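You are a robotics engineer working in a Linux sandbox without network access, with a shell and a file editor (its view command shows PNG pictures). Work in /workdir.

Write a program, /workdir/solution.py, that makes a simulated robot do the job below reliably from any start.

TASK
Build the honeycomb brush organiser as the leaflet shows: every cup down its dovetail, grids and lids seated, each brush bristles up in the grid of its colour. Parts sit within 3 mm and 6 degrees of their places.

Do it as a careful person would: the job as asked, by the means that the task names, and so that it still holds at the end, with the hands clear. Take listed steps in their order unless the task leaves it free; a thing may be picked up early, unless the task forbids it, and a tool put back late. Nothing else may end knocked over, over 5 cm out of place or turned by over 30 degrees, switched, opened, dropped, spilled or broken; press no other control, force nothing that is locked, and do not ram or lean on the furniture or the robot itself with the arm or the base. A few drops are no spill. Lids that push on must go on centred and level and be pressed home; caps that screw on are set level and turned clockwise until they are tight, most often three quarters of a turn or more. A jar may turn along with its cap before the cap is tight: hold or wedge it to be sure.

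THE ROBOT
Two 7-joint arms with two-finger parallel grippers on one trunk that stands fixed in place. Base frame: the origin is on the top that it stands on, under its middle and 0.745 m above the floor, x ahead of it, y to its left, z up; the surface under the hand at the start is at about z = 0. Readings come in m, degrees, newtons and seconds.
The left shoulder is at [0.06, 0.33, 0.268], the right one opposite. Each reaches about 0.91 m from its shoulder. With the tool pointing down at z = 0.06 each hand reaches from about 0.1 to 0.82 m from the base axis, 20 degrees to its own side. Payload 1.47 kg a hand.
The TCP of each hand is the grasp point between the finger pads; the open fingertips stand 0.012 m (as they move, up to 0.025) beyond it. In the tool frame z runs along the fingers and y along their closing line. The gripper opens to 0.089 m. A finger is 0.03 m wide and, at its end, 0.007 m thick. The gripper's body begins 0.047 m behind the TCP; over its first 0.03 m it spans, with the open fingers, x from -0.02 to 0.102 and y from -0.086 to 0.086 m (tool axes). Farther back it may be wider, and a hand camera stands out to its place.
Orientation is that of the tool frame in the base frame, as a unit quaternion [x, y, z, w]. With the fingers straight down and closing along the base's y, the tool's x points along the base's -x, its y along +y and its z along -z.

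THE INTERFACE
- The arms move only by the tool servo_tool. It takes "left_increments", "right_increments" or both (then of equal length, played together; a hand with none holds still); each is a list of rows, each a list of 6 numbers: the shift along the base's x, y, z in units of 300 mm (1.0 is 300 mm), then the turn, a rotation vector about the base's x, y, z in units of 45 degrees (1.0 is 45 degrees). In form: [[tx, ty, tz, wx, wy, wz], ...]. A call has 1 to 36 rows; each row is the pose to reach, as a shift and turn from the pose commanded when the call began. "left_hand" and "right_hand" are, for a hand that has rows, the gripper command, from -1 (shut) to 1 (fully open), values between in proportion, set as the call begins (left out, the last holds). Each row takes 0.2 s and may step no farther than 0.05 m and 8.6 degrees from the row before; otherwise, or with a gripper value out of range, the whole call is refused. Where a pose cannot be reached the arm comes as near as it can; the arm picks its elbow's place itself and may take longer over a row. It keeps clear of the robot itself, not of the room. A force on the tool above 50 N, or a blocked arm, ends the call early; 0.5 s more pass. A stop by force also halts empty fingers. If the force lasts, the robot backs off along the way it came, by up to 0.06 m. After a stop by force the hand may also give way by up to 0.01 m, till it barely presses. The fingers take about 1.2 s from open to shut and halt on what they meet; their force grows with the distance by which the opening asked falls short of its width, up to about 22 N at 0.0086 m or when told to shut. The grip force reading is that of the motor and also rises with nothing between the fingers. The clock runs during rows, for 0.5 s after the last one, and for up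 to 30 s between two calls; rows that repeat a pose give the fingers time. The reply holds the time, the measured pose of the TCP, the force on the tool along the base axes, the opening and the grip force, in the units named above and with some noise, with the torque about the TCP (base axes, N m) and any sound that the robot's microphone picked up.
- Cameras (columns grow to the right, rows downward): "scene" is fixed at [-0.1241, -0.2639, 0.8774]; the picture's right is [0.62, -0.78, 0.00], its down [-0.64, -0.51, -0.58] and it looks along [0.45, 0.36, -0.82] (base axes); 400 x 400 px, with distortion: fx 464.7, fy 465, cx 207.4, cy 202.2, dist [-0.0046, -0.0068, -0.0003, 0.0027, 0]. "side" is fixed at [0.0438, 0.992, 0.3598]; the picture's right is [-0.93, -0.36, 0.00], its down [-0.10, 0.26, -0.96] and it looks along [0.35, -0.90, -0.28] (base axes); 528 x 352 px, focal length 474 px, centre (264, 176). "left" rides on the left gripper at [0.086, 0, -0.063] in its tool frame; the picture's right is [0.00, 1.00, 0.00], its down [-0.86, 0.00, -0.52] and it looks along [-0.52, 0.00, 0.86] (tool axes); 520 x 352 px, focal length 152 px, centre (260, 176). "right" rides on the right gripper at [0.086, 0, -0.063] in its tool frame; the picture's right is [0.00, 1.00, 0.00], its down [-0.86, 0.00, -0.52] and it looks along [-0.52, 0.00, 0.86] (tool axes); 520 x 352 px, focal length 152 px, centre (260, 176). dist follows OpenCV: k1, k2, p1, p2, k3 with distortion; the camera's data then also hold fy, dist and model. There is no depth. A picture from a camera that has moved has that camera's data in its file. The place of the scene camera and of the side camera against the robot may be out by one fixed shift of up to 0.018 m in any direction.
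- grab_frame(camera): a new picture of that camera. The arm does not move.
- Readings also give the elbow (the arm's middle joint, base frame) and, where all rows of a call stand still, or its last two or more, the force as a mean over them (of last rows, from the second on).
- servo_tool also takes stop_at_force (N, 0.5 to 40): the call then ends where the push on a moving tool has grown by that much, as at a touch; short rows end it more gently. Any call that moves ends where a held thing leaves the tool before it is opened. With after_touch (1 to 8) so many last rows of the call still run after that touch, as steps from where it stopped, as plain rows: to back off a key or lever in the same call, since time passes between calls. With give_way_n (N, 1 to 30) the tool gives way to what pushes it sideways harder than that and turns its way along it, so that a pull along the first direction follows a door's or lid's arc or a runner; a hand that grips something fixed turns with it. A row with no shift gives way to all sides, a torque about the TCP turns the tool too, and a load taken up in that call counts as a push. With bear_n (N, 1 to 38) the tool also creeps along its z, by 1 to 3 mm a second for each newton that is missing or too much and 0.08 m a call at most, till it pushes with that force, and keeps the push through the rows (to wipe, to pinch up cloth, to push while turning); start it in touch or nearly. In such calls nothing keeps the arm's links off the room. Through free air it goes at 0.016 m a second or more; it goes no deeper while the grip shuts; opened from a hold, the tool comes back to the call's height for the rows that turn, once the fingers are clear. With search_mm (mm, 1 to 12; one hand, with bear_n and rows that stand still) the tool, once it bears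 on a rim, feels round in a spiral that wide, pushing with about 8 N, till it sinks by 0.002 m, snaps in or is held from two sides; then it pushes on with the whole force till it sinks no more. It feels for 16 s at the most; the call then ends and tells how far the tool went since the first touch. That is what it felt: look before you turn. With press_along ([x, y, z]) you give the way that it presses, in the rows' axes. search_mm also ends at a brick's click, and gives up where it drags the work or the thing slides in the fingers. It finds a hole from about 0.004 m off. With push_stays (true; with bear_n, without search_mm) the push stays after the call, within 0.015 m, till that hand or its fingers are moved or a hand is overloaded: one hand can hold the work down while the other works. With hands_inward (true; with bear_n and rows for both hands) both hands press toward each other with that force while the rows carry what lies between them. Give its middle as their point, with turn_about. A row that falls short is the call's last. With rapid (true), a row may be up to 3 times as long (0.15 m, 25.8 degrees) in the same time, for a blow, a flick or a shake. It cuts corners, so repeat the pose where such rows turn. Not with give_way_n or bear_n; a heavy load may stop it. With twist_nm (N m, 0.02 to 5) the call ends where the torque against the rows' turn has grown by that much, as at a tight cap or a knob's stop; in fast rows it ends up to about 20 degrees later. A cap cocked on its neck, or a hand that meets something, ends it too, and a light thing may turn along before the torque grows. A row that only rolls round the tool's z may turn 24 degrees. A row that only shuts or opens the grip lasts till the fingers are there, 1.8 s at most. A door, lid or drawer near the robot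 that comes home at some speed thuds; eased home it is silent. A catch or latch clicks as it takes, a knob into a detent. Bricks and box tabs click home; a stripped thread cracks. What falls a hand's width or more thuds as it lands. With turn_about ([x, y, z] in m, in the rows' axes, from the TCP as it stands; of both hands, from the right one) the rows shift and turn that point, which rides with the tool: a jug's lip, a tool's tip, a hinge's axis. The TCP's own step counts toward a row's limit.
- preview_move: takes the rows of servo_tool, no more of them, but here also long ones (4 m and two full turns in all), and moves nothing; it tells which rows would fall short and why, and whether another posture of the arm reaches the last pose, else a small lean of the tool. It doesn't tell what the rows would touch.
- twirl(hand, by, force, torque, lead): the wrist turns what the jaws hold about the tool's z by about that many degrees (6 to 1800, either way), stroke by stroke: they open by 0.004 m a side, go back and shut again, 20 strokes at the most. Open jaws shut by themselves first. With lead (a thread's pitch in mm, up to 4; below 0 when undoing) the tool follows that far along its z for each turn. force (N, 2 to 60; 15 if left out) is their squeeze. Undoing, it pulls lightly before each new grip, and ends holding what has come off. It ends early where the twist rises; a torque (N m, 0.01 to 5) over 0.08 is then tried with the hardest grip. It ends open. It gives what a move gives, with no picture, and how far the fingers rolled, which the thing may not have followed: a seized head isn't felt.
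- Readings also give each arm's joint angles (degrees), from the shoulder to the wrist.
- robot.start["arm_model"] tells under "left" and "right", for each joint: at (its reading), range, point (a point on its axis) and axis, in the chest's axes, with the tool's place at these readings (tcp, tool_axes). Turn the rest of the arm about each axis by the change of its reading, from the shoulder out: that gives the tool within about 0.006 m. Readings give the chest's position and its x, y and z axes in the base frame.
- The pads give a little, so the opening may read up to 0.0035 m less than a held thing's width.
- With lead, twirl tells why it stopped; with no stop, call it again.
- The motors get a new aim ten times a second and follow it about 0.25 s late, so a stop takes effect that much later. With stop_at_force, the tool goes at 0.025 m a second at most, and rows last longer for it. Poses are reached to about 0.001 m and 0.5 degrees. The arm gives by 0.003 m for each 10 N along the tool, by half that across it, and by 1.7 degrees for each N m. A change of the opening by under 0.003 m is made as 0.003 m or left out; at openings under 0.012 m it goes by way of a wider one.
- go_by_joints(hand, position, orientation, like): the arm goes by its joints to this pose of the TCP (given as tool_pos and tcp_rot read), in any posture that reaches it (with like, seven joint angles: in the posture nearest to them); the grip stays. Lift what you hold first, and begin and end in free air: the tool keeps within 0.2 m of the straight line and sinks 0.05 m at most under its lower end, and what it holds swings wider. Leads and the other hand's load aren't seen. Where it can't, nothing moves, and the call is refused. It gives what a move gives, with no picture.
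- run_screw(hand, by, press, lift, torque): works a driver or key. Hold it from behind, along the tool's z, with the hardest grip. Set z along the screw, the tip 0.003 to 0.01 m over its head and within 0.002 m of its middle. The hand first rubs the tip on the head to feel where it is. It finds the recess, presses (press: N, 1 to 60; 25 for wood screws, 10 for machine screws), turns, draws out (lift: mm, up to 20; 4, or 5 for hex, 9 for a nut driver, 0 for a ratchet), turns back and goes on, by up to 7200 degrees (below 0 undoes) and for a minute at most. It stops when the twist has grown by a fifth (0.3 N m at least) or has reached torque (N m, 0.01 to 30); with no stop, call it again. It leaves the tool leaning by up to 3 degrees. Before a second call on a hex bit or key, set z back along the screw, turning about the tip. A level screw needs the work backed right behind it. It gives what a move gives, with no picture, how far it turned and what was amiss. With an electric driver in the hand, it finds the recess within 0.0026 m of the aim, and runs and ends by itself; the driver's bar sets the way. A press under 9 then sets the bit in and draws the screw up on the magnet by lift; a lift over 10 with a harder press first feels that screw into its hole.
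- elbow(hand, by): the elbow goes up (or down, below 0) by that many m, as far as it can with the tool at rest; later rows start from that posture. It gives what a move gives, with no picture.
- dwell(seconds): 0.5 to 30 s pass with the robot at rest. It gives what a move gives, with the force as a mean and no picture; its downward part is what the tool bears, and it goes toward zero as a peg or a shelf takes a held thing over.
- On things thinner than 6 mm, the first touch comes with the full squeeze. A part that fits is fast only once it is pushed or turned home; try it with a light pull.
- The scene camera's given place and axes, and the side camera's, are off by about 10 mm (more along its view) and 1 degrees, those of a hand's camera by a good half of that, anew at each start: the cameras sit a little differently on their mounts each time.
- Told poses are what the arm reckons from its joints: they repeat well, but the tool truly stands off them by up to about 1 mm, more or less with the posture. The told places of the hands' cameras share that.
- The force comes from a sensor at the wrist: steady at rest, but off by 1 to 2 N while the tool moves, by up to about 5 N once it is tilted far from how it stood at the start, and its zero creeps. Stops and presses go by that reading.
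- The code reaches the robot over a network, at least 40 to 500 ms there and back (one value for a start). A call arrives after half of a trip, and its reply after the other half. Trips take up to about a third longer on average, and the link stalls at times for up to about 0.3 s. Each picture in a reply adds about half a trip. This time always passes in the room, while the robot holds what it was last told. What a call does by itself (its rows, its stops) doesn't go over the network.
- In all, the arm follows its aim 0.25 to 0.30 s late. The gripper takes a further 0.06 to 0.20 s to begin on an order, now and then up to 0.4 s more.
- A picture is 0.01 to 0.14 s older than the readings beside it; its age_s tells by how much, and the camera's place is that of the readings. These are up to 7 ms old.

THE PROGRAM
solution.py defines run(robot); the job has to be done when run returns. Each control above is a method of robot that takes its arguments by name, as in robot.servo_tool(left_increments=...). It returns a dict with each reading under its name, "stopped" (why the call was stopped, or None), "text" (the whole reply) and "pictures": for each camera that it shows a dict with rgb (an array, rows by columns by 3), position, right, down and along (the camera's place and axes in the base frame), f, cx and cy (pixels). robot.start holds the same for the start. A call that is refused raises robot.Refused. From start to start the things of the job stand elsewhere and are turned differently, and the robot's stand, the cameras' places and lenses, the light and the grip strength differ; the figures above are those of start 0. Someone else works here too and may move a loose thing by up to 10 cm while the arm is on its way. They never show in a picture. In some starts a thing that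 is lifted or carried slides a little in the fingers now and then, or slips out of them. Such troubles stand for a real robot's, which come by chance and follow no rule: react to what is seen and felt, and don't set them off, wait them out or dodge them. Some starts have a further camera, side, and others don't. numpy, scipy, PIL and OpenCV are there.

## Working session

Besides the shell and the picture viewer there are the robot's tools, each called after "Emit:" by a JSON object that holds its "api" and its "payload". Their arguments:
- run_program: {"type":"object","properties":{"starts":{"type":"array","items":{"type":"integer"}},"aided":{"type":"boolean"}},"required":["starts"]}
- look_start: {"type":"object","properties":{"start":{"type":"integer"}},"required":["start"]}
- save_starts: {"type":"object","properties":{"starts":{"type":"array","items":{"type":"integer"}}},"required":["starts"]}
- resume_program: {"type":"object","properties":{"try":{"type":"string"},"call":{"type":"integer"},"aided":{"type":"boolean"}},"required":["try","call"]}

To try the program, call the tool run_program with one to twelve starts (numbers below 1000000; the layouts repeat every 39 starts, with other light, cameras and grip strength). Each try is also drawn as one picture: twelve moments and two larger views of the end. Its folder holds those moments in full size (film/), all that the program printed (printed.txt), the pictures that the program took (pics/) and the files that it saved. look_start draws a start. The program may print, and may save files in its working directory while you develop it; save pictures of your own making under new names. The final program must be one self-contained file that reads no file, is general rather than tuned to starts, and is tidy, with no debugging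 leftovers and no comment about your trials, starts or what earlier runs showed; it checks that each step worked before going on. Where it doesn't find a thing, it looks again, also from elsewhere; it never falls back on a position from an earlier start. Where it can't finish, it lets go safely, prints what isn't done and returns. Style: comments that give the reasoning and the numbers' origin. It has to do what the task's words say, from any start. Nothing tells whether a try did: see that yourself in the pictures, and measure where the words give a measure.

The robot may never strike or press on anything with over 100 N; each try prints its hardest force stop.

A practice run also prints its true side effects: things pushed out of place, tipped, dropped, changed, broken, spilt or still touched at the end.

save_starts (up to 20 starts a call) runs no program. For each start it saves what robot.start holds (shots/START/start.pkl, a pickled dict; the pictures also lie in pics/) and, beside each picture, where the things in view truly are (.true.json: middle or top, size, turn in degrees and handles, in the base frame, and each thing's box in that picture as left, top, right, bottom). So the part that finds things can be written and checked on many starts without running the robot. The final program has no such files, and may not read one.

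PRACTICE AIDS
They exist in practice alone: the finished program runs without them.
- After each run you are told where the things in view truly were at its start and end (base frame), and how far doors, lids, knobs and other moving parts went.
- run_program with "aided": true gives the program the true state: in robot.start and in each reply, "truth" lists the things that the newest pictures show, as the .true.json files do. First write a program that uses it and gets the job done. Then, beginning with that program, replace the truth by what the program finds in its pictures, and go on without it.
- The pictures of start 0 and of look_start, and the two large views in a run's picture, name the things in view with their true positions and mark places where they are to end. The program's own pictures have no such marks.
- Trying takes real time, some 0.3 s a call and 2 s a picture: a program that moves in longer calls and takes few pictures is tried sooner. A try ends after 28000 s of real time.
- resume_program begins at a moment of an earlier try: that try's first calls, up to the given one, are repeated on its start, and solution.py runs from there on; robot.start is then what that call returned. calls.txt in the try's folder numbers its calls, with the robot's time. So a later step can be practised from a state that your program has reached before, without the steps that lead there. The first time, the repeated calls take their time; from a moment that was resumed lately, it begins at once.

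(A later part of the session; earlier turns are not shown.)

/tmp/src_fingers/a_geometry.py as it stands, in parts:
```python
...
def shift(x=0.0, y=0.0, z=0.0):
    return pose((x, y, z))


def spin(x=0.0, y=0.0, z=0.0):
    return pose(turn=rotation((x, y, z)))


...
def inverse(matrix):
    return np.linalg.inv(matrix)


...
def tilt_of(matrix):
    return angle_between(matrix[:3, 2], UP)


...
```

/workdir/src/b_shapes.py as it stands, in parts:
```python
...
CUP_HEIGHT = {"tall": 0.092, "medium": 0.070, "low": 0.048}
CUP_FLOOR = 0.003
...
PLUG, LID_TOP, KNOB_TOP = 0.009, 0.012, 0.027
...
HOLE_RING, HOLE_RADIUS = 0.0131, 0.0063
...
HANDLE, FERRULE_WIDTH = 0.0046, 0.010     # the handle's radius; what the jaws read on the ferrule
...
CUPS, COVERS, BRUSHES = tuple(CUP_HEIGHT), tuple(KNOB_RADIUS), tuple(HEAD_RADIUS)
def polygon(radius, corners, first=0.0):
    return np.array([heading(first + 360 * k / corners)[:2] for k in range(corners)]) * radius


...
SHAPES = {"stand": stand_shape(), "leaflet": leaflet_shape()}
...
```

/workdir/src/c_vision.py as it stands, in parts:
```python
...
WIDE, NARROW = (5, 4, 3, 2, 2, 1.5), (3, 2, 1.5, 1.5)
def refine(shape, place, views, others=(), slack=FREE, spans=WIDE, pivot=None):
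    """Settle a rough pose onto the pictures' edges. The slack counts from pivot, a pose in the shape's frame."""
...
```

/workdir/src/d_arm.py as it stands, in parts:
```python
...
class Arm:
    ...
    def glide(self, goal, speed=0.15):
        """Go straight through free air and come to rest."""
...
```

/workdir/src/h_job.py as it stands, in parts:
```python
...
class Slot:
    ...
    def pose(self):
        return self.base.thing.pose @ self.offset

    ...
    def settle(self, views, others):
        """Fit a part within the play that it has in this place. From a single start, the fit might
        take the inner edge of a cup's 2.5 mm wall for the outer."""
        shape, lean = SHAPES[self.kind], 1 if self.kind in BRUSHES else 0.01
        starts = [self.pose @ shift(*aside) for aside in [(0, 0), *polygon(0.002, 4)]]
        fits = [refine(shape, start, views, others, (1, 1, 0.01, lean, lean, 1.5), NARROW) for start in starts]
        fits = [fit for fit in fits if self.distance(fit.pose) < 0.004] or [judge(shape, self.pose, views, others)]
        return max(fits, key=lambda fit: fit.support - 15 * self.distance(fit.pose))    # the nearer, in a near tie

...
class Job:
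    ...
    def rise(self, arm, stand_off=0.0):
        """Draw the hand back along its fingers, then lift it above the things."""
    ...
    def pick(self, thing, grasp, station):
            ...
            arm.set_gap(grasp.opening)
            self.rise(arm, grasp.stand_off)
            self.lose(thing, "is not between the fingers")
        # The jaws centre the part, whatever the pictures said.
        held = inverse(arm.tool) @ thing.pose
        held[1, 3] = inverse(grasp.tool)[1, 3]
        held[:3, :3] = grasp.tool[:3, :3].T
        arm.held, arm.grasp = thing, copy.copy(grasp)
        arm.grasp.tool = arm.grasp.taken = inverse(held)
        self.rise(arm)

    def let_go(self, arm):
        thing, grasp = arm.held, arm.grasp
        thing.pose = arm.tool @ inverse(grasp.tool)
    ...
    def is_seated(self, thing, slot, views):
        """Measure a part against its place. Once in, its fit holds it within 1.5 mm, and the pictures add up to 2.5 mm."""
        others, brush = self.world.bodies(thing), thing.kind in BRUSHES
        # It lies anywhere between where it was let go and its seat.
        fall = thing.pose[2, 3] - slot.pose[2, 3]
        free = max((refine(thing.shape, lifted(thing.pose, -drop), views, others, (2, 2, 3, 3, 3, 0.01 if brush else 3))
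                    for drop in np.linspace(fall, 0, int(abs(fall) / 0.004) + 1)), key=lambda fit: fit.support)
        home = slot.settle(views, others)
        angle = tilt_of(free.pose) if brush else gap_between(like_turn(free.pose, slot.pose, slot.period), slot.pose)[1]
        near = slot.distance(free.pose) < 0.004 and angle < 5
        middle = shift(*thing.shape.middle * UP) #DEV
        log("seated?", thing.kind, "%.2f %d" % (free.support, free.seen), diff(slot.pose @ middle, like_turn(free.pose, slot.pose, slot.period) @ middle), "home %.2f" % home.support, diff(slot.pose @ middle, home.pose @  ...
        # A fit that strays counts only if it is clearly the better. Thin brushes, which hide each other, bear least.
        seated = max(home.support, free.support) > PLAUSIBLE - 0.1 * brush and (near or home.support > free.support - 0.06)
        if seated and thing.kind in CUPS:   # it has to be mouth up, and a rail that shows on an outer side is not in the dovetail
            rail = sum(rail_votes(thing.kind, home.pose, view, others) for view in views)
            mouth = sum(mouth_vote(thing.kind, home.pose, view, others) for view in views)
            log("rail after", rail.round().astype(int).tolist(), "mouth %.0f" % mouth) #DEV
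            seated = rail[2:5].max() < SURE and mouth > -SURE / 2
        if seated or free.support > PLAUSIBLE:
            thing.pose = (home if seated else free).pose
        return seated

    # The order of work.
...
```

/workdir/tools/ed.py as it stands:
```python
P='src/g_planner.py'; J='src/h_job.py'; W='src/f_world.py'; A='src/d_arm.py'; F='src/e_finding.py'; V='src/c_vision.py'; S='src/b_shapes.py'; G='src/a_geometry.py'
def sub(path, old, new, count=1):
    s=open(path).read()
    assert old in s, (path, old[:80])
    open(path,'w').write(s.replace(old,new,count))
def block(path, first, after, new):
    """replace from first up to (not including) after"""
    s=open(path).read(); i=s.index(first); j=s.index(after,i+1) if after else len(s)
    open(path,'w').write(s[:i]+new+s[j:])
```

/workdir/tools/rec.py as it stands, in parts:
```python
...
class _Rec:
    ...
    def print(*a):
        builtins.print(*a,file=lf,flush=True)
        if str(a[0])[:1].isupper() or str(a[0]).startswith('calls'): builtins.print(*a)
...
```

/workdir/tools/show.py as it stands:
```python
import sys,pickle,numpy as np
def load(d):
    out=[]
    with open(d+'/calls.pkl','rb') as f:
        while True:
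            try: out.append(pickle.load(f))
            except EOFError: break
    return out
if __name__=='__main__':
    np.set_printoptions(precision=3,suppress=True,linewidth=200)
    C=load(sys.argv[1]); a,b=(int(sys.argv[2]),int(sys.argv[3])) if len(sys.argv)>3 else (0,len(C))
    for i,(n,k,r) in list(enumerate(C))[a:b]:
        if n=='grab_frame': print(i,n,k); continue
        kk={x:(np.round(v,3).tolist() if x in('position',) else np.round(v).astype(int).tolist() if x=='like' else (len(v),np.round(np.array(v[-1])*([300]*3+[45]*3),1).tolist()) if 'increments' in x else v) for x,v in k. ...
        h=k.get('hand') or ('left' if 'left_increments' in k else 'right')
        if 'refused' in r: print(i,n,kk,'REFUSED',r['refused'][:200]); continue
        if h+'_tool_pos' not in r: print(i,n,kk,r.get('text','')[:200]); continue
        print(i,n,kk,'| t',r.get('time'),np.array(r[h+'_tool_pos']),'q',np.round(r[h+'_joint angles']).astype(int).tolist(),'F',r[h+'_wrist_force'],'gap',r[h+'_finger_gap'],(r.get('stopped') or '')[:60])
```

```bash
cd /workdir && cat src/g_planner.py
```

```text
# ----------------------------------------------------------------------------
# Ways to hold a part.
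# ----------------------------------------------------------------------------
RELEASE = 0.006     # the jaws open by this much to let go


class Grasp:
    """The tool's pose in a part's frame, and the width that the jaws hold.

    spare is the room on each side as they come down, stand_off the way back along the fingers
    until they are clear of the part, and cost how much less the grasp is liked than the best.
    A grasp across corners lets the part turn: it will do to set a part up, but not to fit it.
    """

    def __init__(self, tool, width, spare, stand_off, cost, firm=True):
        self.tool, self.width, self.stand_off, self.cost, self.firm = tool, width, stand_off, cost, firm
        self.opening = width + 2 * spare


def fingertips_at(place, side, pitch, width, across=0.0, beyond=0.0):
    """The tool with the middle of its fingertips at place, then shifted along its own x and z."""
    return hand_pose(place, side, pitch) @ shift(across, 0, beyond - fingertip(width))


def cup_grasps(kind):
    """From outside at the rim. The slanting ones, and those across corners, are for a cup that has fallen;
    one that lies in a tight place is taken round its middle, or by no more than half of two flats."""
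    pitches = (0, 15, -15, 30, -30, 45, -45, 60, -60, 90, -90, 120, -120, 135, -135)
    for side, pitch, shallow in itertools.product(range(0, 360, 30), pitches, (False, True)):
        corners, steep = side % 60 == 0, abs(pitch) <= 30
        if corners and (abs(pitch) < 30 or shallow):
            continue
        width = 2 * FLAT / (np.cos(np.pi / 6) if corners else 1)
        depth, slant = 0.011 if shallow and steep else 0.022, abs(heading(pitch)[1])
        height = np.interp(abs(pitch), (60, 120), (CUP_HEIGHT[kind] - depth, depth))
        if shallow and not steep:
            tool = fingertips_at(UP * height, side, pitch, width)
        else:
            # A finger is as wide as a flat, so on the flats beside the rail it has to keep 4 mm back from the hub.
            back = heading(side) * 0.004 * np.sign(heading(side)[0].round(1)) * (not corners)
            tool = fingertips_at(UP * height - back, side, pitch, width, beyond=0.012 * slant)
        # With the camera on the rail's side, one picture shows both the rail and its slot.
        cost = abs(pitch) / 90 + 2 * corners + 0.3 * shallow + 0.3 * (heading(side)[0] < 0.5)
        yield Grasp(tool, width, 0.004 if shallow and not steep else 0.007, depth + 0.014 + 0.03 * slant, cost, not corners)


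def cover_grasps(kind):
    """By the knob, the pads 2 mm above the plate; one that lies on its back, by the plate's edges."""
    for side in range(0, 360, 30):
        width = 2 * KNOB_RADIUS[kind]
        for pitch in (0, 15, -15):
            height = LID_TOP + 0.002 + 0.015 * abs(heading(pitch)[1])
            yield Grasp(fingertips_at(UP * height, side, pitch, width), width, 0.008, 0.03, abs(pitch) / 30)
        width = 2 * FLAT / (np.cos(np.pi / 6) if side % 60 == 0 else 1)
        for pitch in (75, -75, 90, -90, 105, -105, 120, -120, 135, -135):
            yield Grasp(fingertips_at(UP * 0.008, side, pitch, width, beyond=0.006), width, 0.008, 0.045, 2)


def brush_grasps(kind):
    """By the ferrule, with a corner of the slanting pads: they pass under the bristles, and
    the camera, level with the grip, sees the whole handle and the hole that it is to enter."""
    width = FERRULE_WIDTH
    # Pitch, the corner's height, how far it reaches past the axis, and cost. The third way clears a grid's
    # knob, and the later ones the table beside a brush that lies.
    ways = ((-35, 0.118, 0.008, 0), (-45, 0.122, 0.008, 0.3), (-32, 0.125, 0.006, 0.7),
            (-60, 0.125, 0.004, 1.5), (-45, 0.125, 0.004, 1.8), (-33, 0.125, 0.004, 2.1))
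    for side, (pitch, height, past, cost) in itertools.product(range(0, 360, 15), ways):
        tool = fingertips_at(UP * height - heading(side) * past, side, pitch, width, across=0.015)
        yield Grasp(tool, width, 0.007, 0.04, cost)
    # One that lies in a tight place is taken square on, wherever there is room along it.
    for side, pitch, height in itertools.product(range(0, 360, 15), (-90, 90), (0.04, 0.065, 0.09, 0.118)):
        yield Grasp(fingertips_at(UP * height, side, pitch, width, beyond=0.003), width, 0.003, 0.02, 2, False)


def box_distance(points, boxes):
    outside = np.maximum(np.maximum(boxes[:, 0] - points[:, None], points[:, None] - boxes[:, 1]), 0)
    return np.sqrt((outside * outside).sum(axis=2).min(initial=1))


def clears_part(grasp, kind):
    """Whether the hand, opened a little, is clear of the very part that it is to hold."""
    return box_distance(apply(inverse(grasp.tool), SHAPES[kind].skin), hand_boxes(grasp.width + RELEASE)) > 0.0005


GRASPS = {kind: [grasp for grasp in make(kind) if clears_part(grasp, kind)]
          for kinds, make in ((CUPS, cup_grasps), (COVERS, cover_grasps), (BRUSHES, brush_grasps)) for kind in kinds}


# ----------------------------------------------------------------------------
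# Planning: which arm, which grasp, which posture and which way.
# ----------------------------------------------------------------------------
LINK_RADIUS = 0.055
STEEPEST = 66       # degrees by which the tool may lean: beyond that the hand's body meets the table
SHOVE = 0.035       # room for an open finger and a lean
MAST = np.linspace((0, 0, 0), (0, 0, 0.6), 16)      # the scene camera's, between the shoulders
MAST_BRACKET = prism_shape(rectangle(-0.1, 0.105, -0.045, 0.045), 0, 0.125)
# A spotlight, 0.1 m across, stands out from the wall to (0.595, -0.065, 0.56). This box leaves 25 mm round it,
# also with the robot 0.05 m nearer to the wall and 0.11 m to either side.
LAMP = np.array([[(0.5, -0.25, 0.485), (0.75, 0.12, 0.635)]])


def lowest(tool, gap, load=()):
    """The height of the lowest point of the hand and of its load (points in the tool frame)."""
    boxes = hand_boxes(gap)
    own = (boxes.mean(axis=1) @ tool[2, :3] - (boxes[:, 1] - boxes[:, 0]) / 2 @ np.abs(tool[2, :3])).min()
    return tool[2, 3] + (np.reshape(load, (-1, 3)) @ tool[2, :3]).min(initial=own)


def load_of(thing, grasp):
    return apply(inverse(grasp.tool), thing.shape.skin[::3]) if thing else np.zeros((0, 3))


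def lean_of(tool):
    return 180 - tilt_of(tool)


def detours(arm, goal, joints):
    """Postures that may serve as stops between the arm's present one and joints."""
    for (tool, near), rise in itertools.product(((arm.tool, arm.joints), (goal, joints)), (0.05, 0.11)):
        yield arm.solve(lifted(tool, rise), near)
    for share in (0, 0.25, 0.5, 0.75, 1):
        posture = arm.joints + (joints - arm.joints) * share
        for lean, turn in itertools.product((0, -12, -30), (0, 25, -25, 50, -50)):
            yield posture + (turn, lean, 0, 0, 0, 0, 0)
        for lean, bend in ((-10, 115), (-25, 135), (-35, 120)):     # drawn in, the tool pointing down
            yield np.array([posture[0], lean, 0, bend, 0, 180 - lean - bend, posture[6]])


class Space:
    """The room that some things leave free."""

    def __init__(self, things):
        clouds = [apply(thing.pose, thing.shape.skin) for thing in things]
        self.cloud = np.vstack([MAST_BRACKET.skin, *clouds]).astype(np.float32)
        self.parts = np.vstack([np.zeros((1, 3)), *(c for c, thing in zip(clouds, things) if thing.kind != "leaflet")])
        self.tree = spatial.cKDTree(self.cloud, balanced_tree=False)

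    def round_hand(self, tool, gap, most):
        boxes, points = np.float32(hand_boxes(gap)), apply(np.float32(inverse(tool)), self.cloud)
        boxes[0, 0, 1] = boxes[1, 0, 1]     # nothing else is to come between the jaws either
        near = (points > boxes.min(axis=(0, 1)) - most) & (points < boxes.max(axis=(0, 1)) + most)
        return min(most, box_distance(points[near.all(axis=1)], boxes))

    def round_points(self, points, most):
        return self.tree.query(points, distance_upper_bound=most)[0].min(initial=most)

    def top(self, point, radius):
        """The height of what stands within radius of a plumb line through point."""
        return self.parts[np.hypot(*(self.parts - point).T[:2]) < radius, 2].max(initial=0)


class Station:
    """An arm at a place of work: the tool's pose and the joints there."""

    def __init__(self, arm, tool, joints, cost):
        self.arm, self.tool, self.joints, self.cost = arm, tool, joints, cost

    def check(self, tool):
        """A pose worked out from newer pictures has to be near the one for which there is known to be room."""
        distance, angle = gap_between(tool, self.tool)
        if distance > 0.008 or angle > 8:
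            raise Setback("the part or its place has shifted")


class Planner:
    def __init__(self, world, arms):
        self.world, self.arms = world, arms
        self.refused = []       # stations that the robot turned down
        self.blocked = []       # poses of the tool on the way to which the fingers met something
        self.bumps = []         # where the wrist was when a swing met something
        self.rests = {}
        for arm in arms:
            # At rest an arm points out to its own side, so that its elbow does not lean over the work.
            outward = 72 * np.sign(arm.shoulder[1])
            tool = hand_pose(arm.shoulder * (1, 1, 0) + heading(outward) * 0.47 + UP * 0.3, outward)
            self.rests[arm] = Station(arm, tool, next(arm.postures(tool)), 0)
        self.rest_links = {arm: np.vstack(arm.links(rest.joints)[1:]) for arm, rest in self.rests.items()}

    @property
    def ceiling(self):
        """How high a thing may stand that has not been seen."""
        return BOARD_TOP + (BRUSH_LENGTH if any(map(self.world.missing, BRUSHES)) else CUP_HEIGHT["tall"] + 0.005)

    def other(self, arm):
        return self.arms[1 - self.arms.index(arm)]

    def space(self, *but):
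        return Space([thing for thing in self.world.things if thing not in but])

    def body_slack(self, arm, joints, gap, space):
        """By how much a posture is clear of the robot itself, of the room and of the things."""
        tool, upper, fore = arm.links(joints)
        back, boxes, other = inverse(tool), hand_boxes(gap), self.rest_links[self.other(arm)]
        links = np.vstack([upper[8:], fore])
        whole = np.vstack([links, apply(tool, [(0, 0, -0.15), (0, 0, -0.03), (0.06, 0, -0.07)])])
        return min(box_distance(apply(back, upper), boxes) - 0.068,     # what the robot allows to its own links
                   box_distance(apply(back, other), boxes) - 0.15,      # and to the other arm's
                   box_distance(apply(back, MAST), boxes) - 0.06,
                   spatial.distance.cdist(links, other).min() - 0.19,
                   spatial.distance.cdist(links, MAST).min() - 0.06 - LINK_RADIUS,
                   space.round_points(links, 0.1) - 0.02 - LINK_RADIUS,
                   links[:, 2].min() - 0.03 - LINK_RADIUS,
                   self.world.wall - 0.02 - max(links[:, 0].max() + LINK_RADIUS, -lowest(spin(y=90) @ tool, gap)),
                   box_distance(whole, LAMP) - LINK_RADIUS,
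                   *(np.linalg.norm(fore[-1] - wrist) - 0.06 for wrist in self.bumps))

    def above(self, tool, gap, space, load=()):
        """The tool raised until hand and load are 25 mm above all that stands near."""
        top = max(self.ceiling, space.top(tool[:3, 3], 0.16))
        return lifted(tool, max(0, top + 0.025 - lowest(tool, gap, load)))

    def is_barred(self, tool, gap, floor):
        """Whether the fingers have met something there before, or would meet a board beside a part that rests on floor."""
        if any(distance < 0.006 and angle < 10 for distance, angle in (gap_between(tool, other) for other in self.blocked)):
            return True
        return (floor < BOARD_TOP / 2 and lowest(tool, gap) < BOARD_TOP
                and box_distance(apply(inverse(tool), self.world.boards), hand_boxes(gap)[:4]) < 0.002)

    def reach(self, arm, poses, gap, space, over=False):
        """A station at the first of the poses, from which the arm reaches the others too."""
        for joints in arm.postures(poses[0], over):
            if any(bad.arm is arm and np.abs(bad.joints - joints).max() < 8 for bad in self.refused):
                continue
            chain = (arm.solve(goal, joints) for goal in poses)
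            if all(arm.allows(link) and link[3] > 42 and self.body_slack(arm, link, gap, space) > 0 for link in chain):
                return Station(arm, poses[0], joints, abs(joints[2]) / 80 + max(0, joints[3] - 165) / 15)
        return None

    def station(self, arm, thing, place, grasp, gap, space, over=False):
        """How an arm can take a thing at place, or let go of it there, with its jaws at gap; or None."""
        tool = place @ grasp.tool
        backed = tool @ shift(z=-grasp.stand_off)
        # A grip is never quite as planned, so less is asked once the part is held.
        floor = np.clip(apply(place, thing.shape.skin)[:, 2].min(), 0, BOARD_TOP)
        if lowest(tool, grasp.width) < floor - 0.002 * bool(arm.held) or self.is_barred(tool, gap, floor):
            return None
        room = 0.007
        for step in [tool, between(tool, backed, 0.5), backed, lifted(tool, 0.02), lifted(tool, 0.05), lifted(backed, 0.04)]:
            room = space.round_hand(step, gap, room)
            if room < (0.0004 if arm.held else 0.0012):
                return None
        highest = self.above(tool, gap, space, load_of(thing, grasp))
        found = self.reach(arm, [tool, backed, highest, self.above(lifted(backed, 0.04), gap, space)], gap, space, over)
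        if found:
            found.cost += (0.007 - room) / 0.006
        return found

    def stations(self):
        """The same as a function that remembers its answers: many grasps of a symmetric part come to one."""
        spaces, known = {}, {}

        def station(arm, thing, place, grasp, gap, over):
            tool = place @ grasp.tool
            key = arm, over, round(gap, 4), np.round(tool + 0.0, 4).tobytes()
            if key not in known and lean_of(tool) < STEEPEST:
                spaces[thing] = spaces.get(thing) or self.space(thing)
                known[key] = self.station(arm, thing, place, grasp, gap, spaces[thing], over)
            return known.get(key)
        return station

    def holds(self, thing, targets, firm):
        """The ways (arm, grasp, wrist turned over) to leave a part at one of the targets."""
        station = self.stations()
        return [(arm, grasp, over) for arm, grasp, over in itertools.product(self.arms, GRASPS[thing.kind], (False, True))
                if (grasp.firm or not firm) and any(
                    station(arm, thing, place, grasp, grasp.width + RELEASE, over) for place, _ in targets)]

    def transfer(self, things, targets, busy, firm=True, next_holds=None):
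        """The best way to bring one of the things to one of the targets, as (thing, grasp, station to take
        it, target's index, station to leave it); or None. busy is the arm that is not at rest.

        targets are (pose, cost). If the arm holds the thing already, only the second half is planned.
        The robot does not turn a loaded wrist over, so both stations have it the same way round.
        With next_holds, only targets count at which the thing can be taken again in one of these.
        """
        options = []
        for thing in things:
            held = busy.held is thing
            for grasp, arm in itertools.product([busy.grasp] if held else GRASPS[thing.kind], [busy] if held else self.arms):
                start = thing.pose @ grasp.tool
                usable = (held or lean_of(start) < STEEPEST) and (grasp.firm or not firm)
                for k, (target, cost) in enumerate(targets if usable else ()):
                    end = target @ grasp.tool
                    if lean_of(end) < STEEPEST:
                        # The wrist's roll and the distance stand in for the time that the way takes.
                        rolls = [wrap(bearing(tool[:3, 0]) - bearing(tool[:3, 3] - arm.shoulder)) for tool in (start, end)]
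                        cost += (grasp.cost + (lean_of(start) + lean_of(end)) / 120 + 0.7 * (arm is not busy)
                                 + abs(rolls[0] - rolls[1]) / 600 + max(np.abs(rolls)) / 900
                                 + max(0.5, np.linalg.norm(start[:2, 3] - arm.shoulder[:2])))
                        options += [(cost + 2.4 * over, arm, thing, grasp, k, over)
                                    for over in ([arm.turned_over] if held else (False, True))]
        station, found = self.stations(), []

        def leads_on(thing, place):
            return any(station(arm, thing, place, grasp, grasp.opening, over) for arm, grasp, over in next_holds)

        for cost, arm, thing, grasp, k, over in sorted(options, key=lambda option: option[0]):
            # Stations only add to the cost, so those that come later can gain little.
            if found and cost > min(found, key=lambda way: way[0])[0] - 0.15 - 0.02 * len(found):
                break
            start = busy.held is thing or station(arm, thing, thing.pose, grasp, grasp.opening, over)
            end = start and station(arm, thing, targets[k][0], grasp, grasp.width + RELEASE, over)
            if end and (not next_holds or leads_on(thing, targets[k][0])):
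                start = end if busy.held is thing else start
                found.append((cost + start.cost + end.cost, thing, grasp, start, k, end))
        return min(found, key=lambda way: way[0])[1:] if found else None

    def shove(self, thing):
        """A way to push a part into the open with the shut fingers, as (station behind it, shift); or None."""
        skin, alone, others, found = thing.skin, Space([thing]), self.space(thing), []
        bottom, top = skin[:, 2].min(), skin[:, 2].max()
        for way in range(0, 360, 30):
            push = heading(way) * SHOVE
            rooms = [others.round_points(skin + push * share, 0.04) for share in (0, 0.25, 0.5, 0.75, 1, 1.5)]
            if (min(rooms) < min(rooms[0] - 0.001, 0.004) or rooms[-1] < 0.01
                    or self.world.astray(thing.middle + push) > self.world.astray(thing.middle)):
                continue
            # Low down is best, lest it tip. Where it lies against something, the tips get behind it only near its top.
            for rise, side, lean in itertools.product((0.004, 0.02, 0.038), (90, -90), (0, 20, -20)):
                tips = pose(thing.middle * (1, 1, 0) + UP * (bottom + rise), rotation(heading(way + 90) * lean))
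                tools = (pose(-heading(way) * back) @ tips @ fingertips_at((0, 0, 0), way + side, 0, 0)
                         for back in np.arange(0.006, 0.1, 0.002) if bottom + rise < top - 0.005)
                tool = next((tool for tool in tools if alone.round_hand(tool, 0, 0.003) > 0.002), None)
                if tool is None or any(self.is_barred(pose(push * share) @ tool, 0, bottom) for share in (0, 0.5)):
                    continue
                path = [tool, pose(push / 2) @ tool, pose(push) @ tool, lifted(tool, 0.03), self.above(tool, 0, others)]
                if min(alone.round_hand(path[3], 0, 0.003), *(others.round_hand(step, 0, 0.003) for step in path)) > 0.002:
                    stations = filter(None, (self.reach(arm, path, 0, others) for arm in self.arms))
                    found += [(at.cost + 10 * rise + abs(lean) / 100 - 50 * rooms[4], at, push) for at in stations]
        return min(found, key=lambda way: way[0])[1:] if found else None

    def viewpoint(self, arm, point, height, back, sides, pitch):
        """The quickest easy station with the camera at height, and back from point toward one of the sides."""
        space, found = self.space(arm.held), []
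        for side in sides:
            tool = hand_pose((0, 0, 0), side, pitch)
            tool[:3, 3] = point * np.array([1, 1, 0]) + heading(side) * back + UP * height - tool[:3, :3] @ MOUNT[:3, 3]
            tool = self.above(tool, arm.gap, space, load_of(arm.held, arm.grasp))
            if space.round_hand(tool, arm.gap, 0.03) > 0.02:    # the leaflet stands higher than the hand rises
                found.append(self.reach(arm, [tool], arm.gap, space))
        found = [at for at in found if at and at.cost < 0.8]
        return min(found, key=lambda at: 3 * at.cost + np.abs(at.joints - arm.joints).max() / 90, default=None)

    def route(self, arm, goal, joints):
        """Postures on the way to goal, such that even swings from one to the next keep clear; or None."""
        space, load = self.space(arm.held), load_of(arm.held, arm.grasp)

        def slack(posture):
            """What is to spare: for the hand, for its load, for the load beside the arm's own foot, and so on."""
            tool, upper, _ = arm.links(posture)
            carried = apply(tool, load)
            return np.array([space.round_hand(tool, arm.gap, 0.02) - 0.02, space.round_points(carried, 0.02) - 0.02,
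                             spatial.distance.cdist(carried, np.vstack([upper, MAST])).min(initial=1) - 0.03 - LINK_RADIUS,
                             lowest(tool, arm.gap, load) - self.ceiling - 0.01, self.body_slack(arm, posture, arm.gap, space)])

        def is_clear(a, b):
            count = int(np.abs((b - a) * (1, 1, 1, 1, 0.6, 0.6, 0.3)).max() / 3) + 2    # steps of about 25 mm
            return all(all(slack(a + (b - a) * ((k * 0.618) % 1)) > needed) for k in range(1, count + 1))

        def legs(a, b):
            """The robot makes a swing as asked only if the tool neither strays far nor sinks on it, nor
            tips a load. It does not find a posture again in which the wrist is straight."""
            tools = np.array([arm.forward(posture)[0] for posture in np.linspace(a, b, 9)])
            places, leans = tools[:, :3, 3], [lean_of(tool) for tool in tools]
            strays = np.linalg.norm(places - np.linspace(places[0], places[-1], 9), axis=1).max()
            tips = arm.held and max(leans) > max(leans[0], leans[-1]) + 5
            if strays < 0.15 and places[:, 2].min() > places[[0, -1], 2].min() - 0.035 and not tips:
                return [b]
            middle = max((a + (b - a) * share for share in (0.5, 0.4, 0.6, 0.3, 0.7)), key=lambda stop: min(abs(stop[5]), 9))
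            return legs(a, middle) + legs(middle, b)

        # The way may be as tight as its ends are, so long as the goal itself touches nothing.
        if np.any(slack(joints) < (-0.018, -0.018, -0.018, -np.inf, -0.008)):
            return None
        needed = np.min([np.zeros(5), slack(arm.joints), slack(joints)], axis=0) - 0.004
        if is_clear(arm.joints, joints):
            return legs(arm.joints, joints)
        stops = [stop for stop in detours(arm, goal, joints)
                 if arm.allows(stop) and abs(stop[5]) > 9 and all(slack(stop) > needed)]
        stops = np.array([arm.joints, joints, *stops])
        # Take the shortest chain of stops, and strike out its first swing that is not clear, until all are.
        lengths = spatial.distance.cdist(stops, stops, "chebyshev") + spatial.distance.cdist(stops, stops) / 2 + 30
        cleared = {}
        while len(cleared) < 600:
            toward = csgraph.dijkstra(lengths, indices=1, return_predecessors=True)[1]
            if toward[0] < 0:
                break
            way, here = [], 0
            while here != 1:
                swing = here, toward[here]
                if swing not in cleared:
                    cleared[swing] = is_clear(*stops[list(swing)])
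                if not cleared[swing]:
                    lengths[swing] = lengths[swing[::-1]] = 0
                    break
                way, here = way + legs(*stops[list(swing)]), swing[1]
            else:
                return way
        return None

    def order(self, slots):
        """Put in order slots that may be filled in any: last the easiest to reach with all others filled."""
        filled, order = {slot: Thing(slot.kind, slot.pose) for slot in slots}, []

        def effort(slot):
            thing, best = filled[slot], np.inf
            space = Space(self.world.built() + self.world.of_kind("leaflet") + [t for t in filled.values() if t is not thing])
            targets = slot.targets()[:1 + (slot.kind in CUPS)]
            for over, (place, cost), arm, grasp in itertools.product((False, True), targets, self.arms, GRASPS[slot.kind]):
                cost += grasp.cost + 0.7 * (arm.name == "right") + 1.2 * over
                if cost < best - 0.3 and grasp.firm and lean_of(place @ grasp.tool) < 50:
                    station = self.station(arm, thing, place, grasp, grasp.width + RELEASE, space, over)
                    best = min(best, cost + station.cost if station else np.inf)
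            return best

        while len(filled) > 1:
            # The brushes' colours take turns: in their rack, those of one colour box in one of the other.
            kinds = [slot.kind for slot in filled]
            due = [slot for slot in filled if slot.kind not in BRUSHES or 2 * kinds.count(slot.kind) >= len(kinds)]
            order.insert(0, min(due, key=effort))
            del filled[order[0]]
        return [*filled, *order]
```

```bash
cd /workdir && cat tools/rec.py | cut -c1-200; cat /tmp/l7.py; cat /tmp/l2.py | head -50
```

```text
# ---- development only: record every call ----
import pickle as _pk, time as _tm, traceback as _tb
_NAMES={'tall':'tall','medium':'medium','low':'low','lid':'lid','black brush grid':'black grid','purple brush grid':'purple grid','black eye':'black brush','purple cheek':'purple brush','stand':'stand
def _kind(t): return ([v for k,v in _NAMES.items() if k in t['name']]+[None])[0]
def _centre(kind,place): return apply(place,(.0031 if kind in CUPS else 0,0,SHAPES[kind].middle[2]))
class _Rec:
    def __init__(s,robot):
        s._r=robot; s.start=robot.start; s.Refused=robot.Refused; s.f=open('calls.pkl','wb'); s.n=0; s.t=0; s.truth=None; s.last={}; s.views=[]
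        _pk.dump(('start',{},dict(robot.start,pictures={c:dict(p) for c,p in robot.start['pictures'].items()})),s.f)
    def truly(s,thing):
        c=[t for t in s.truth or () if _kind(t)==thing.kind]
        if not c: return ''
        m=_centre(thing.kind,thing.pose); t=min(c,key=lambda t:np.linalg.norm(m-t['centre']))
        e=JOB.busy.tool[:3,:3].T@(np.array(t['centre'])-m)*1000
        return 'TRUE(%.1f %.1f %.1f t%d/%.1f)'%(*e,t['tilt'],tilt_of(thing.pose))
    def __getattr__(s,name):
        def call(**k):
            try: r=getattr(s._r,name)(**k)
            except s.Refused as e:
                _pk.dump((name,k,{'refused':str(e)}),s.f); s.f.flush(); print('   REFUSED',name,str(e)[:300]); raise
            s.n+=1; s.t=r.get('time',s.t); s.truth=r.get('truth',s.truth); extra={}
            if name=='grab_frame':
                a=[a for a in JOB.arms if a.name==k['camera']][0]
                extra['snap']=dict(held=a.held and a.held.kind,grasp=a.held and a.grasp.tool.copy(),taken=a.held and a.grasp.taken.copy(),err=a.camera_error.copy(),
                    things=[(t.kind,t.pose.copy(),bool(t.slot)) for t in JOB.world.things if t is not a.held and t.kind!='rack'])
                if s.truth: s.views=s.views[-3:]+[s.truth]
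            _pk.dump((name,k,dict(r,pictures={c:dict(p) for c,p in (r.get('pictures') or {}).items()},**extra)),s.f); s.f.flush()
            if r.get('stopped') and 'as much as was asked' not in r['stopped']: print('   STOP',s.n,name,r['stopped'][:200])
            for l in r.get('text','').split('\n'):
                if 'sound' in l or 'heard' in l or 'thud' in l: print('   SOUND',s.n,l[:200])
            return r
        return call
    def verdict(s):
        T={(t['name'],tuple(t['centre'])):t for tr in s.views for t in tr}.values()
        st=[t for t in T if _kind(t)=='stand']
        if not st or not JOB.world.stand: return
        P=like_turn(upright(np.array(st[-1]['centre'])*(1,1,0),st[-1]['yaw']),JOB.world.stand.pose); out=[]
        def nominal(slot): return P if slot.base is None else nominal(slot.base)@slot.offset
        for slot in JOB.slots():
            N=nominal(slot); m=_centre(slot.kind,N); c=[t for t in T if _kind(t)==slot.kind]
            if not c: out.append(slot.kind+'?'); continue
            t=min(c,key=lambda t:np.linalg.norm(m-t['centre'])); e=(t['centre']-m)*1000
            dy=0 if slot.kind in BRUSHES else wrap(t['yaw']-yaw_of(N)-180*(slot.kind in CUPS),slot.period)
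            out.append('%s %.1f,%.0f t%d y%.0f'%(''.join(w[0] for w in slot.kind.split()) if ' ' in slot.kind else slot.kind[:2],np.hypot(*e[:2]),e[2],t['tilt'],dy))
        print('VERDICT',' | '.join(out))
_run=run
def run(robot):
    t=_tm.time(); c=_tm.process_time(); rec=_Rec(robot)
    global DEV, print; DEV=rec
    import builtins; lf=open('log.txt','w')
    def print(*a):
        builtins.print(*a,file=lf,flush=True)
        if str(a[0])[:1].isupper() or str(a[0]).startswith('calls'): builtins.print(*a)
    try: _run(rec); rec.verdict()
    except SystemError: print('DEV ABORT')
    except Exception: print('CRASH',_tb.format_exc())
    finally: print('calls',rec.n,'sim',rec.t,'real',round(_tm.time()-t),'cpu',round(_tm.process_time()-c))
import pickle,numpy as np
out=pickle.load(open('/tmp/l6.pkl','rb'))
for g in(0,1):
  for n in(7,19):
    for pen,tp in((0,0),(15,0),(15,.005),(30,0)):
        R=[]
        for d,k,t,r in out:
            f=r[g][:n]; f=f[f[:,2]<.004] if (f[:,2]<.004).any() else f[:1]
            b=f[(f[:,0]-pen*f[:,2]-tp*f[:,1]).argmax()]; R.append((t,b[1],b[0]))
        R=np.array(R); print('grid refit' if not g else 'grid as known',n,pen,tp,'false max',np.sort(R[R[:,0]<=3,1])[-4:].round(1),'true',R[R[:,0]>=4,:2].round(1).tolist(),'std %.2f'%(R[:,1]-R[:,0]).std())
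from lib import *
def cases():
    for f in sorted(glob.glob('/tmp/leancache/*.pkl')):
        rec=pickle.load(open(f,'rb')); a=Arm(Fake(rec['start']),rec['arm']); a.correct(rec['err'],rec['h']); a.gap=rec['gap']
        V=[View(p,a) for p in rec['pics']]; T=[(k,p) for k,p,b in rec['things']]
        for k,p,b in rec['things']:
            if k in BRUSHES and b:
                c=[e for e in rec['truth'] if np.linalg.norm(apply(p,(0,0,.08))-e['centre'])<.007]
                if c: yield rec['d'][5:],k,p,V,[(SHAPES[kk],pp) for kk,pp in T if pp is not p],c[0]
if __name__=='__main__':
    import time
    rows=[]
    for d,k,p,V,others,e in cases():
        t0=time.time(); S=SHAPES[k]; piv=shift(z=.088); up=upright(apply(p,(0,0,.088))*(1,1,0)+UP*.103,0)
        fits=[refine(S,up@spin(*lean)@inverse(piv),V,others,(1,1,.01,2,2,.01),NARROW,piv) for lean in [(0,0),*polygon(3.5,6),*polygon(7,12)]]
        f=max(fits,key=lambda f:f.support); near=max([f for f in fits if tilt_of(f.pose)<3]+fits[:1],key=lambda f:f.support)
        rows.append((e['tilt'],tilt_of(f.pose),f.support,near.support,f.seen,time.time()-t0))
        if e['tilt']>=3 or tilt_of(f.pose)>3: print(d,k,'true',e['tilt'],'found %.1f  %.2f vs upright %.2f seen %d  %.1fs'%rows[-1][1:],flush=True)
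    R=np.array(rows); print(len(R),'err std',(R[:,1]-R[:,0]).std(),'mean',(R[:,1]-R[:,0]).mean())
```

```bash
cd /workdir && ./py /tmp/l7.py | cut -c1-260; cat /tmp/l6.py; ./py - <<'EOF'
from lib import *
print(LID_TOP, CUP_FLOOR, PLUG, CUP_HEIGHT, HANDLE, HOLE_RING, LID_TOP-(CUP_FLOOR+PLUG-CUP_HEIGHT['tall']))
EOF
sed -n '/^def refine/,/^def /p' src/c_vision.py
```

```text
grid refit 7 0 0 false max [3.6 3.6 3.7 4.4] true [[5.0, 4.5], [4.0, 3.3], [5.0, 4.5], [6.0, 3.4], [5.0, 4.4], [8.0, 4.0], [6.0, 4.8], [6.0, 3.7]] std 0.94
grid refit 7 15 0 false max [3.2 3.5 3.6 3.6] true [[5.0, 4.5], [4.0, 3.3], [5.0, 4.5], [6.0, 3.4], [5.0, 4.4], [8.0, 4.0], [6.0, 4.8], [6.0, 3.7]] std 0.87
grid refit 7 15 0.005 false max [3.2 3.2 3.5 3.6] true [[5.0, 4.5], [4.0, 3.3], [5.0, 4.5], [6.0, 3.4], [5.0, 4.4], [8.0, 4.0], [6.0, 4.8], [6.0, 3.7]] std 0.82
grid refit 7 30 0 false max [3.5 3.6 3.6 3.8] true [[5.0, 4.5], [4.0, 3.3], [5.0, 4.5], [6.0, 3.4], [5.0, 4.4], [8.0, 4.0], [6.0, 4.8], [6.0, 3.7]] std 0.88
grid refit 19 0 0 false max [3.6 3.7 4.4 5.1] true [[5.0, 6.7], [4.0, 3.3], [5.0, 4.5], [6.0, 6.9], [5.0, 4.4], [8.0, 6.6], [6.0, 7.1], [6.0, 7.2]] std 0.83
grid refit 19 15 0 false max [3.2 3.5 3.6 3.6] true [[5.0, 6.7], [4.0, 3.3], [5.0, 4.5], [6.0, 6.9], [5.0, 4.4], [8.0, 6.6], [6.0, 7.1], [6.0, 7.2]] std 0.74
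grid refit 19 15 0.005 false max [3.2 3.2 3.5 3.6] true [[5.0, 6.7], [4.0, 3.3], [5.0, 4.5], [6.0, 6.9], [5.0, 4.4], [8.0, 6.6], [6.0, 7.1], [6.0, 7.2]] std 0.68
grid refit 19 30 0 false max [3.5 3.6 3.6 3.8] true [[5.0, 6.7], [4.0, 3.3], [5.0, 4.5], [6.0, 6.9], [5.0, 4.4], [8.0, 6.6], [6.0, 7.1], [6.0, 7.2]] std 0.74
grid as known 7 0 0 false max [3.3 3.6 3.6 3.9] true [[5.0, 4.3], [4.0, 3.3], [5.0, 4.5], [6.0, 4.1], [5.0, 4.6], [8.0, 4.2], [6.0, 4.6], [6.0, 4.1]] std 0.95
grid as known 7 15 0 false max [3.3 3.6 3.6 3.9] true [[5.0, 4.3], [4.0, 3.3], [5.0, 4.5], [6.0, 4.1], [5.0, 4.6], [8.0, 4.2], [6.0, 4.6], [6.0, 4.1]] std 0.95
grid as known 7 15 0.005 false max [3.3 3.6 3.6 3.9] true [[5.0, 4.3], [4.0, 3.3], [5.0, 4.5], [6.0, 4.1], [5.0, 4.6], [8.0, 0.7], [6.0, 4.6], [6.0, 4.1]] std 1.02
grid as known 7 30 0 false max [3.3 3.6 3.6 3.9] true [[5.0, 4.3], [4.0, 3.3], [5.0, 4.5], [6.0, 4.1], [5.0, 4.6], [8.0, 4.2], [6.0, 4.6], [6.0, 4.1]] std 0.95
grid as known 19 0 0 false max [3.3 3.6 3.6 3.9] true [[5.0, 6.5], [4.0, 3.3], [5.0, 4.5], [6.0, 5.6], [5.0, 5.3], [8.0, 6.4], [6.0, 7.2], [6.0, 7.6]] std 0.84
grid as known 19 15 0 false max [3.3 3.6 3.6 3.9] true [[5.0, 6.5], [4.0, 3.3], [5.0, 4.5], [6.0, 5.6], [5.0, 5.3], [8.0, 6.4], [6.0, 7.2], [6.0, 7.6]] std 0.85
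grid as known 19 15 0.005 false max [3.3 3.6 3.6 3.9] true [[5.0, 6.5], [4.0, 3.3], [5.0, 4.5], [6.0, 5.6], [5.0, 5.3], [8.0, 6.4], [6.0, 7.2], [6.0, 7.6]] std 0.78
grid as known 19 30 0 false max [3.3 3.6 3.6 3.9] true [[5.0, 6.5], [4.0, 3.3], [5.0, 4.5], [6.0, 5.6], [5.0, 5.3], [8.0, 6.4], [6.0, 7.2], [6.0, 7.6]] std 0.85
import sys; sys.path.insert(0,'/tmp')
from l2 import *
import time
rows=[]; grids={}; out=[]
for d,k,p,V,others,e in cases():
    S=SHAPES[k]; piv=shift(z=.088); G=SHAPES[k.replace('brush','grid')]
    g=[q for s,q in others if s is G][0]; oo=[(s,q) for s,q in others if s is not G]
    if (d,k) not in grids:
        grids[d,k]=max((refine(G,g@shift(*a),V,oo,(1,1,.01,.01,.01,1.5),NARROW) for a in [(0,0),*polygon(.002,4)]),key=lambda f:f.support).pose
    r=[]
    for gp in(grids[d,k],g):
        holes=[apply(gp,heading(h)*HOLE_RING) for h in HOLE_ANGLES]; h=min(holes,key=lambda h:np.linalg.norm(h[:2]-p[:2,3]))
        up=upright(h*(1,1,0)+UP*.103,0)
        fits=[refine(S,up@spin(*lean)@inverse(piv),V,others,(1,1,.01,2,2,.01),NARROW,piv) for lean in [(0,0),*polygon(3.5,6),*polygon(7,12)]]
        r.append([(f.support,tilt_of(f.pose),np.linalg.norm(apply(f.pose,UP*.08)-apply(up,-UP*.008)),f.seen) for f in fits])
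    out.append((d,k,e['tilt'],np.array(r)))
pickle.dump(out,open('/tmp/l6.pkl','wb'))
0.012 0.003 0.009 {'tall': 0.092, 'medium': 0.07, 'low': 0.048} 0.0046 0.0131 0.092
def refine(shape, place, views, others=(), slack=FREE, spans=WIDE, pivot=None):
    """Settle a rough pose onto the pictures' edges. The slack counts from pivot, a pose in the shape's frame."""
    pivot = shift(*shape.middle) if pivot is None else pivot
    start, back = place @ pivot, inverse(pivot)
    terms = [(view, view.visible_edges(shape, place, others),
              lambda x, first=inverse(view.camera) @ start: first @ nudge(x) @ back) for view in views]
    return judge(shape, start @ nudge(adjust(terms, slack, spans)) @ back, views, others)


def sweep(view, marks, places, blur):
```

```bash
cd /workdir && ./py - <<'EOF'
from ed import *
sub(J, '''        """Fit a part within the play that it has in this place. From a single start, the fit might
        take the inner edge of a cup's 2.5 mm wall for the outer."""
        shape, lean = SHAPES[self.kind], 1 if self.kind in BRUSHES else 0.01
        starts = [self.pose @ shift(*aside) for aside in [(0, 0), *polygon(0.002, 4)]]
        fits = [refine(shape, start, views, others, (1, 1, 0.01, lean, lean, 1.5), NARROW) for start in starts]
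''', '''        """Fit a part within the play that it has in this place. From a single start, the fit might take
        the inner edge of a cup's 2.5 mm wall for the outer, or miss a brush that leans in its hole."""
        shape = SHAPES[self.kind]
        if self.kind in BRUSHES:
            pivot, slack = shift(z=self.depth - 0.004), (1, 1, 0.01, 2, 2, 0.01)
            steps = [pivot @ spin(*lean) @ inverse(pivot) for lean in [(0, 0), *polygon(3.5, 6), *polygon(7, 12)]]
        else:
            pivot, slack = None, (1, 1, 0.01, 0.01, 0.01, 1.5)
            steps = [shift(*aside) for aside in [(0, 0), *polygon(0.002, 4)]]
        fits = [refine(shape, self.pose @ step, views, others, slack, NARROW, pivot) for step in steps]
''')
sub(J, '''            thing.pose = (home if seated else free).pose
        return seated
''', '''            thing.pose = (home if seated else free).pose
        return seated and tilt_of(home.pose) < 5    # a brush may lean in its hole; the pictures tell that to a degree
''')
sub(J, '''        arm.grasp.tool = arm.grasp.taken = inverse(held)
        self.rise(arm)
''', '''        arm.grasp.tool = arm.grasp.taken = inverse(held)
        if thing.kind in BRUSHES and 3 < tilt_of(thing.pose) < 20:  # it leans in a hole, and would bind if lifted straight up
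            arm.glide(pose(thing.pose[:3, 2] * CUP_HEIGHT["tall"]) @ arm.aim, 0.05)
        self.rise(arm)
''')
EOF
cat tools/lib.py | cut -c1-220
```

```text
import sys,glob,pickle,json,numpy as np,os
sys.path.insert(0,'/workdir/tools')
np.set_printoptions(precision=3,suppress=True,linewidth=200)
from show import load
for _f in sorted(glob.glob('/workdir/src/*.py')):
    exec(compile(open(_f).read(),_f,'exec'),globals())
class Fake:
    class Refused(Exception): pass
    def __init__(s,start): s.start=start
def replay(d):
    C=load(d); rb=Fake(C[0][2]); A={n:Arm(rb,n) for n in('left','right')}; V=[]
    for i,(n,k,r) in enumerate(C):
        if 'left_tool_pos' in r:
            for a in A.values(): a.take(r)
        for c,p in (r.get('pictures') or {}).items():
            if c in A: v=View(p,A[c]); v.n=i; V.append(v)
    return C,A,V
def ray(v,px):
    c=v.camera; return c[:3,3],c[:3,:3]@np.array([*((np.array(px)-v.centre)/v.focal),1])
def tri(obs):
    M=np.zeros((3,3));b=np.zeros(3)
    for o,d in obs:
        d=d/np.linalg.norm(d);P=np.eye(3)-np.outer(d,d);M+=P;b+=P@o
    return np.linalg.solve(M,b)
def montage(ims,out,nc=3,s=1):
    ims=[cv2.resize(np.ascontiguousarray(i),None,fx=s,fy=s,interpolation=cv2.INTER_CUBIC) if s!=1 else i for i in ims]
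    H=max(i.shape[0] for i in ims);W=max(i.shape[1] for i in ims)
    ims=[cv2.copyMakeBorder(i,0,H-i.shape[0],0,W-i.shape[1],0) for i in ims]
    nc=min(nc,len(ims))
    while len(ims)%nc: ims.append(ims[0]*0)
    cv2.imwrite(out,np.vstack([np.hstack(ims[k:k+nc]) for k in range(0,len(ims),nc)])[...,::-1])
def truth(start):
    return start['truth']
def draw(v,items,s=2,others=()):
    im=cv2.resize(v.rgb,None,fx=s,fy=s,interpolation=cv2.INTER_CUBIC)
    for k,(shape,T) in enumerate(items):
        m=v.visible_edges(shape,T,[o for o in items if o[1] is not T]+list(others))
        px=(v.pixels(apply(inverse(v.camera)@T,m[:,:3]))+.5)*s-.5
        for p in px: cv2.circle(im,(int(p[0]*16),int(p[1]*16)),12,((255,0,0),(0,200,255),(255,255,0),(0,255,0))[k%4],-1,cv2.LINE_AA,4)
    return im
def survey(s,d=None,verbose=False):
    C,A,V=replay(d or f'runs/006_start{s}')
    S=np.array([t for t in C[0][2]['truth'] if 'stand' in t['name']][0]['centre'])*[1,1,0]
    stand=None
    for a in A.values():
        sg=[]
        for v in V:
            if v.arm is a and np.linalg.norm((v.camera[:3,3]-S)[:2])<.2:
                f=find_stand([v],S,.02)
                if f: sg.append((v,f.pose))
        first=stand is None
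        if first: stand=upright(np.mean([p[:3,3] for _,p in sg],0)*[1,1,0],yaw_of(sg[0][1]))
        f=calibrate(a,sg,stand,10 if first else .7)
        if verbose: print(s,a.name,len(sg),'sup %.2f'%f.support,(f.pose[:3,3]-S)*1000,a.camera_error[:3,3]*1000,rotvec_of(a.camera_error))
        if first: stand=f.pose
    return C,A,V,stand
NAMES={'tall':'tall','medium':'medium','low':'low','lid':'lid','black brush grid':'black grid','purple brush grid':'purple grid','black eye':'black brush','purple cheek':'purple brush','stand':'stand'}
def kind_of(t): return [v for k,v in NAMES.items() if k in t['name']][0]
def compare(W,tr,verbose=True):
    bad=0
    for t in tr:
        k=kind_of(t); c=[th for th in W.of_kind(k)]
        if not c: print('   MISSING',k); bad+=1; continue
        def cen(th): return apply(th.pose,(.003 if k in CUPS else 0,0,th.shape.middle[2]))
        th=min(c,key=lambda th:np.linalg.norm(cen(th)-t['centre'])); e=(cen(th)-t['centre'])*1000
        per={'lid':60,'stand':60}.get(k,120 if 'grid' in k else 360)
        dy=wrap(bearing(th.pose[:3,0])-t['yaw']-(180 if k in CUPS else 0),per) if k not in BRUSHES else 0
        flag=np.linalg.norm(e)>2.5 or abs(dy)>4 or abs(tilt_of(th.pose)-t['tilt'])>3
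        bad+=flag
        if flag or verbose: print('  ','!!' if flag else '  ',k,e.round(1),'yaw %.0f tilt %.0f/%d'%(dy,tilt_of(th.pose),t['tilt']),th.votes.round(0) if k in CUPS else '')
    return bad
def resurvey(d,upto=None):
    """calibrated views of a job's run"""
    C,A,V=replay(d); S=np.array([t for t in C[0][2]['truth'] if 'stand' in t['name']][0]['centre'])*[1,1,0] if 'truth' in C[0][2] else None
    import re
    for l in open(d+('/log.txt' if os.path.exists(d+'/log.txt') else '/printed.txt')):
        m=re.search(r'calibrated (\w+) .*\((.*) y(.*) t0\) d\((.*)\|(.*)\)',l)
        if m:
            A[m[1]].camera_error=nudge([*map(float,m[4].split()),*map(float,m[5].split())])
            h=re.search(r'height (\S+)',l); A[m[1]].height_error=float(h[1])/1000 if h else 0.
            if m[1]=='left': stand=like_turn(upright([*map(float,m[2].split())],float(m[3])),spin(z=-90))
    t=0
    for i,(n,k,r) in enumerate(C):
        t=r.get('time',t)
        for v in V:
            if v.n==i: v.t=t
    return C,A,[v for v in V if v.n>0],stand
def job_at(d,t):
    """the job's state at the last picture before time t"""
    C=load(d); J=Job(Fake(C[0][2])); last=None
    for n,k,r in C:
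        if r.get('time',0)>t: break
        if 'left_tool_pos' in r:
            for a in J.arms: a.take(r); a.aim=a.tool
        if 'snap' in r: last=(k['camera'],r['snap']); [a for a in J.arms if a.name==k['camera']][0].camera_error=r['snap']['err']
    name,s=last; W=J.world; J.busy=arm=[a for a in J.arms if a.name==name][0]
    for k,p,b in s['things']:
        th=W.add(k,p); th.built=b; th.votes-=30; th.votes[0,0]=0
        if k=='stand': W.stand=th
    J.steps=leaflet_steps(W.stand)
    for sl in J.slots():
        if sl.base.thing:
            c=[th for th in W.of_kind(sl.kind) if th.built and not th.slot and np.linalg.norm((th.pose-sl.pose)[:3,3])<.007]
            if c: sl.seat(c[0])
    if s['held']:
        arm.held=W.add(s['held'],arm.tool@inverse(s['grasp'])); g=min(GRASPS[s['held']],key=lambda g:np.abs(g.tool-s['grasp']).sum())
        arm.grasp=copy.copy(g); arm.grasp.tool,arm.grasp.taken=s['grasp'],s['taken']
    W.place_rack(); W.wall=0.744
    return J
def why(P,arm,thing,place,grasp,gap,space,over):
    tool=place@grasp.tool; backed=tool@shift(z=-grasp.stand_off)
    if lowest(tool, grasp.width) < np.clip(apply(place, thing.shape.skin)[:, 2].min(), 0, BOARD_TOP): return 'low'
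    room=min(space.round_hand(s,gap,.007) for s in [tool, between(tool, backed, 0.5), backed, lifted(tool, 0.02), lifted(tool, 0.05), lifted(backed, 0.04)])
    poses=[tool, backed, P.above(tool, gap, space, load_of(thing, grasp)), P.above(lifted(backed, 0.04), gap, space)]
    o=[]
    for j in arm.postures(poses[0],over):
        ch=[arm.solve(g,j) for g in poses]
        o.append('j%d:'%j[2]+'/'.join('lim' if not arm.allows(l) else 'str' if l[3]<=42 else '%.0f'%(1000*P.body_slack(arm,l,gap,space)) for l in ch))
    return 'room %.1f %s'%(room*1000,' '.join(o))
```

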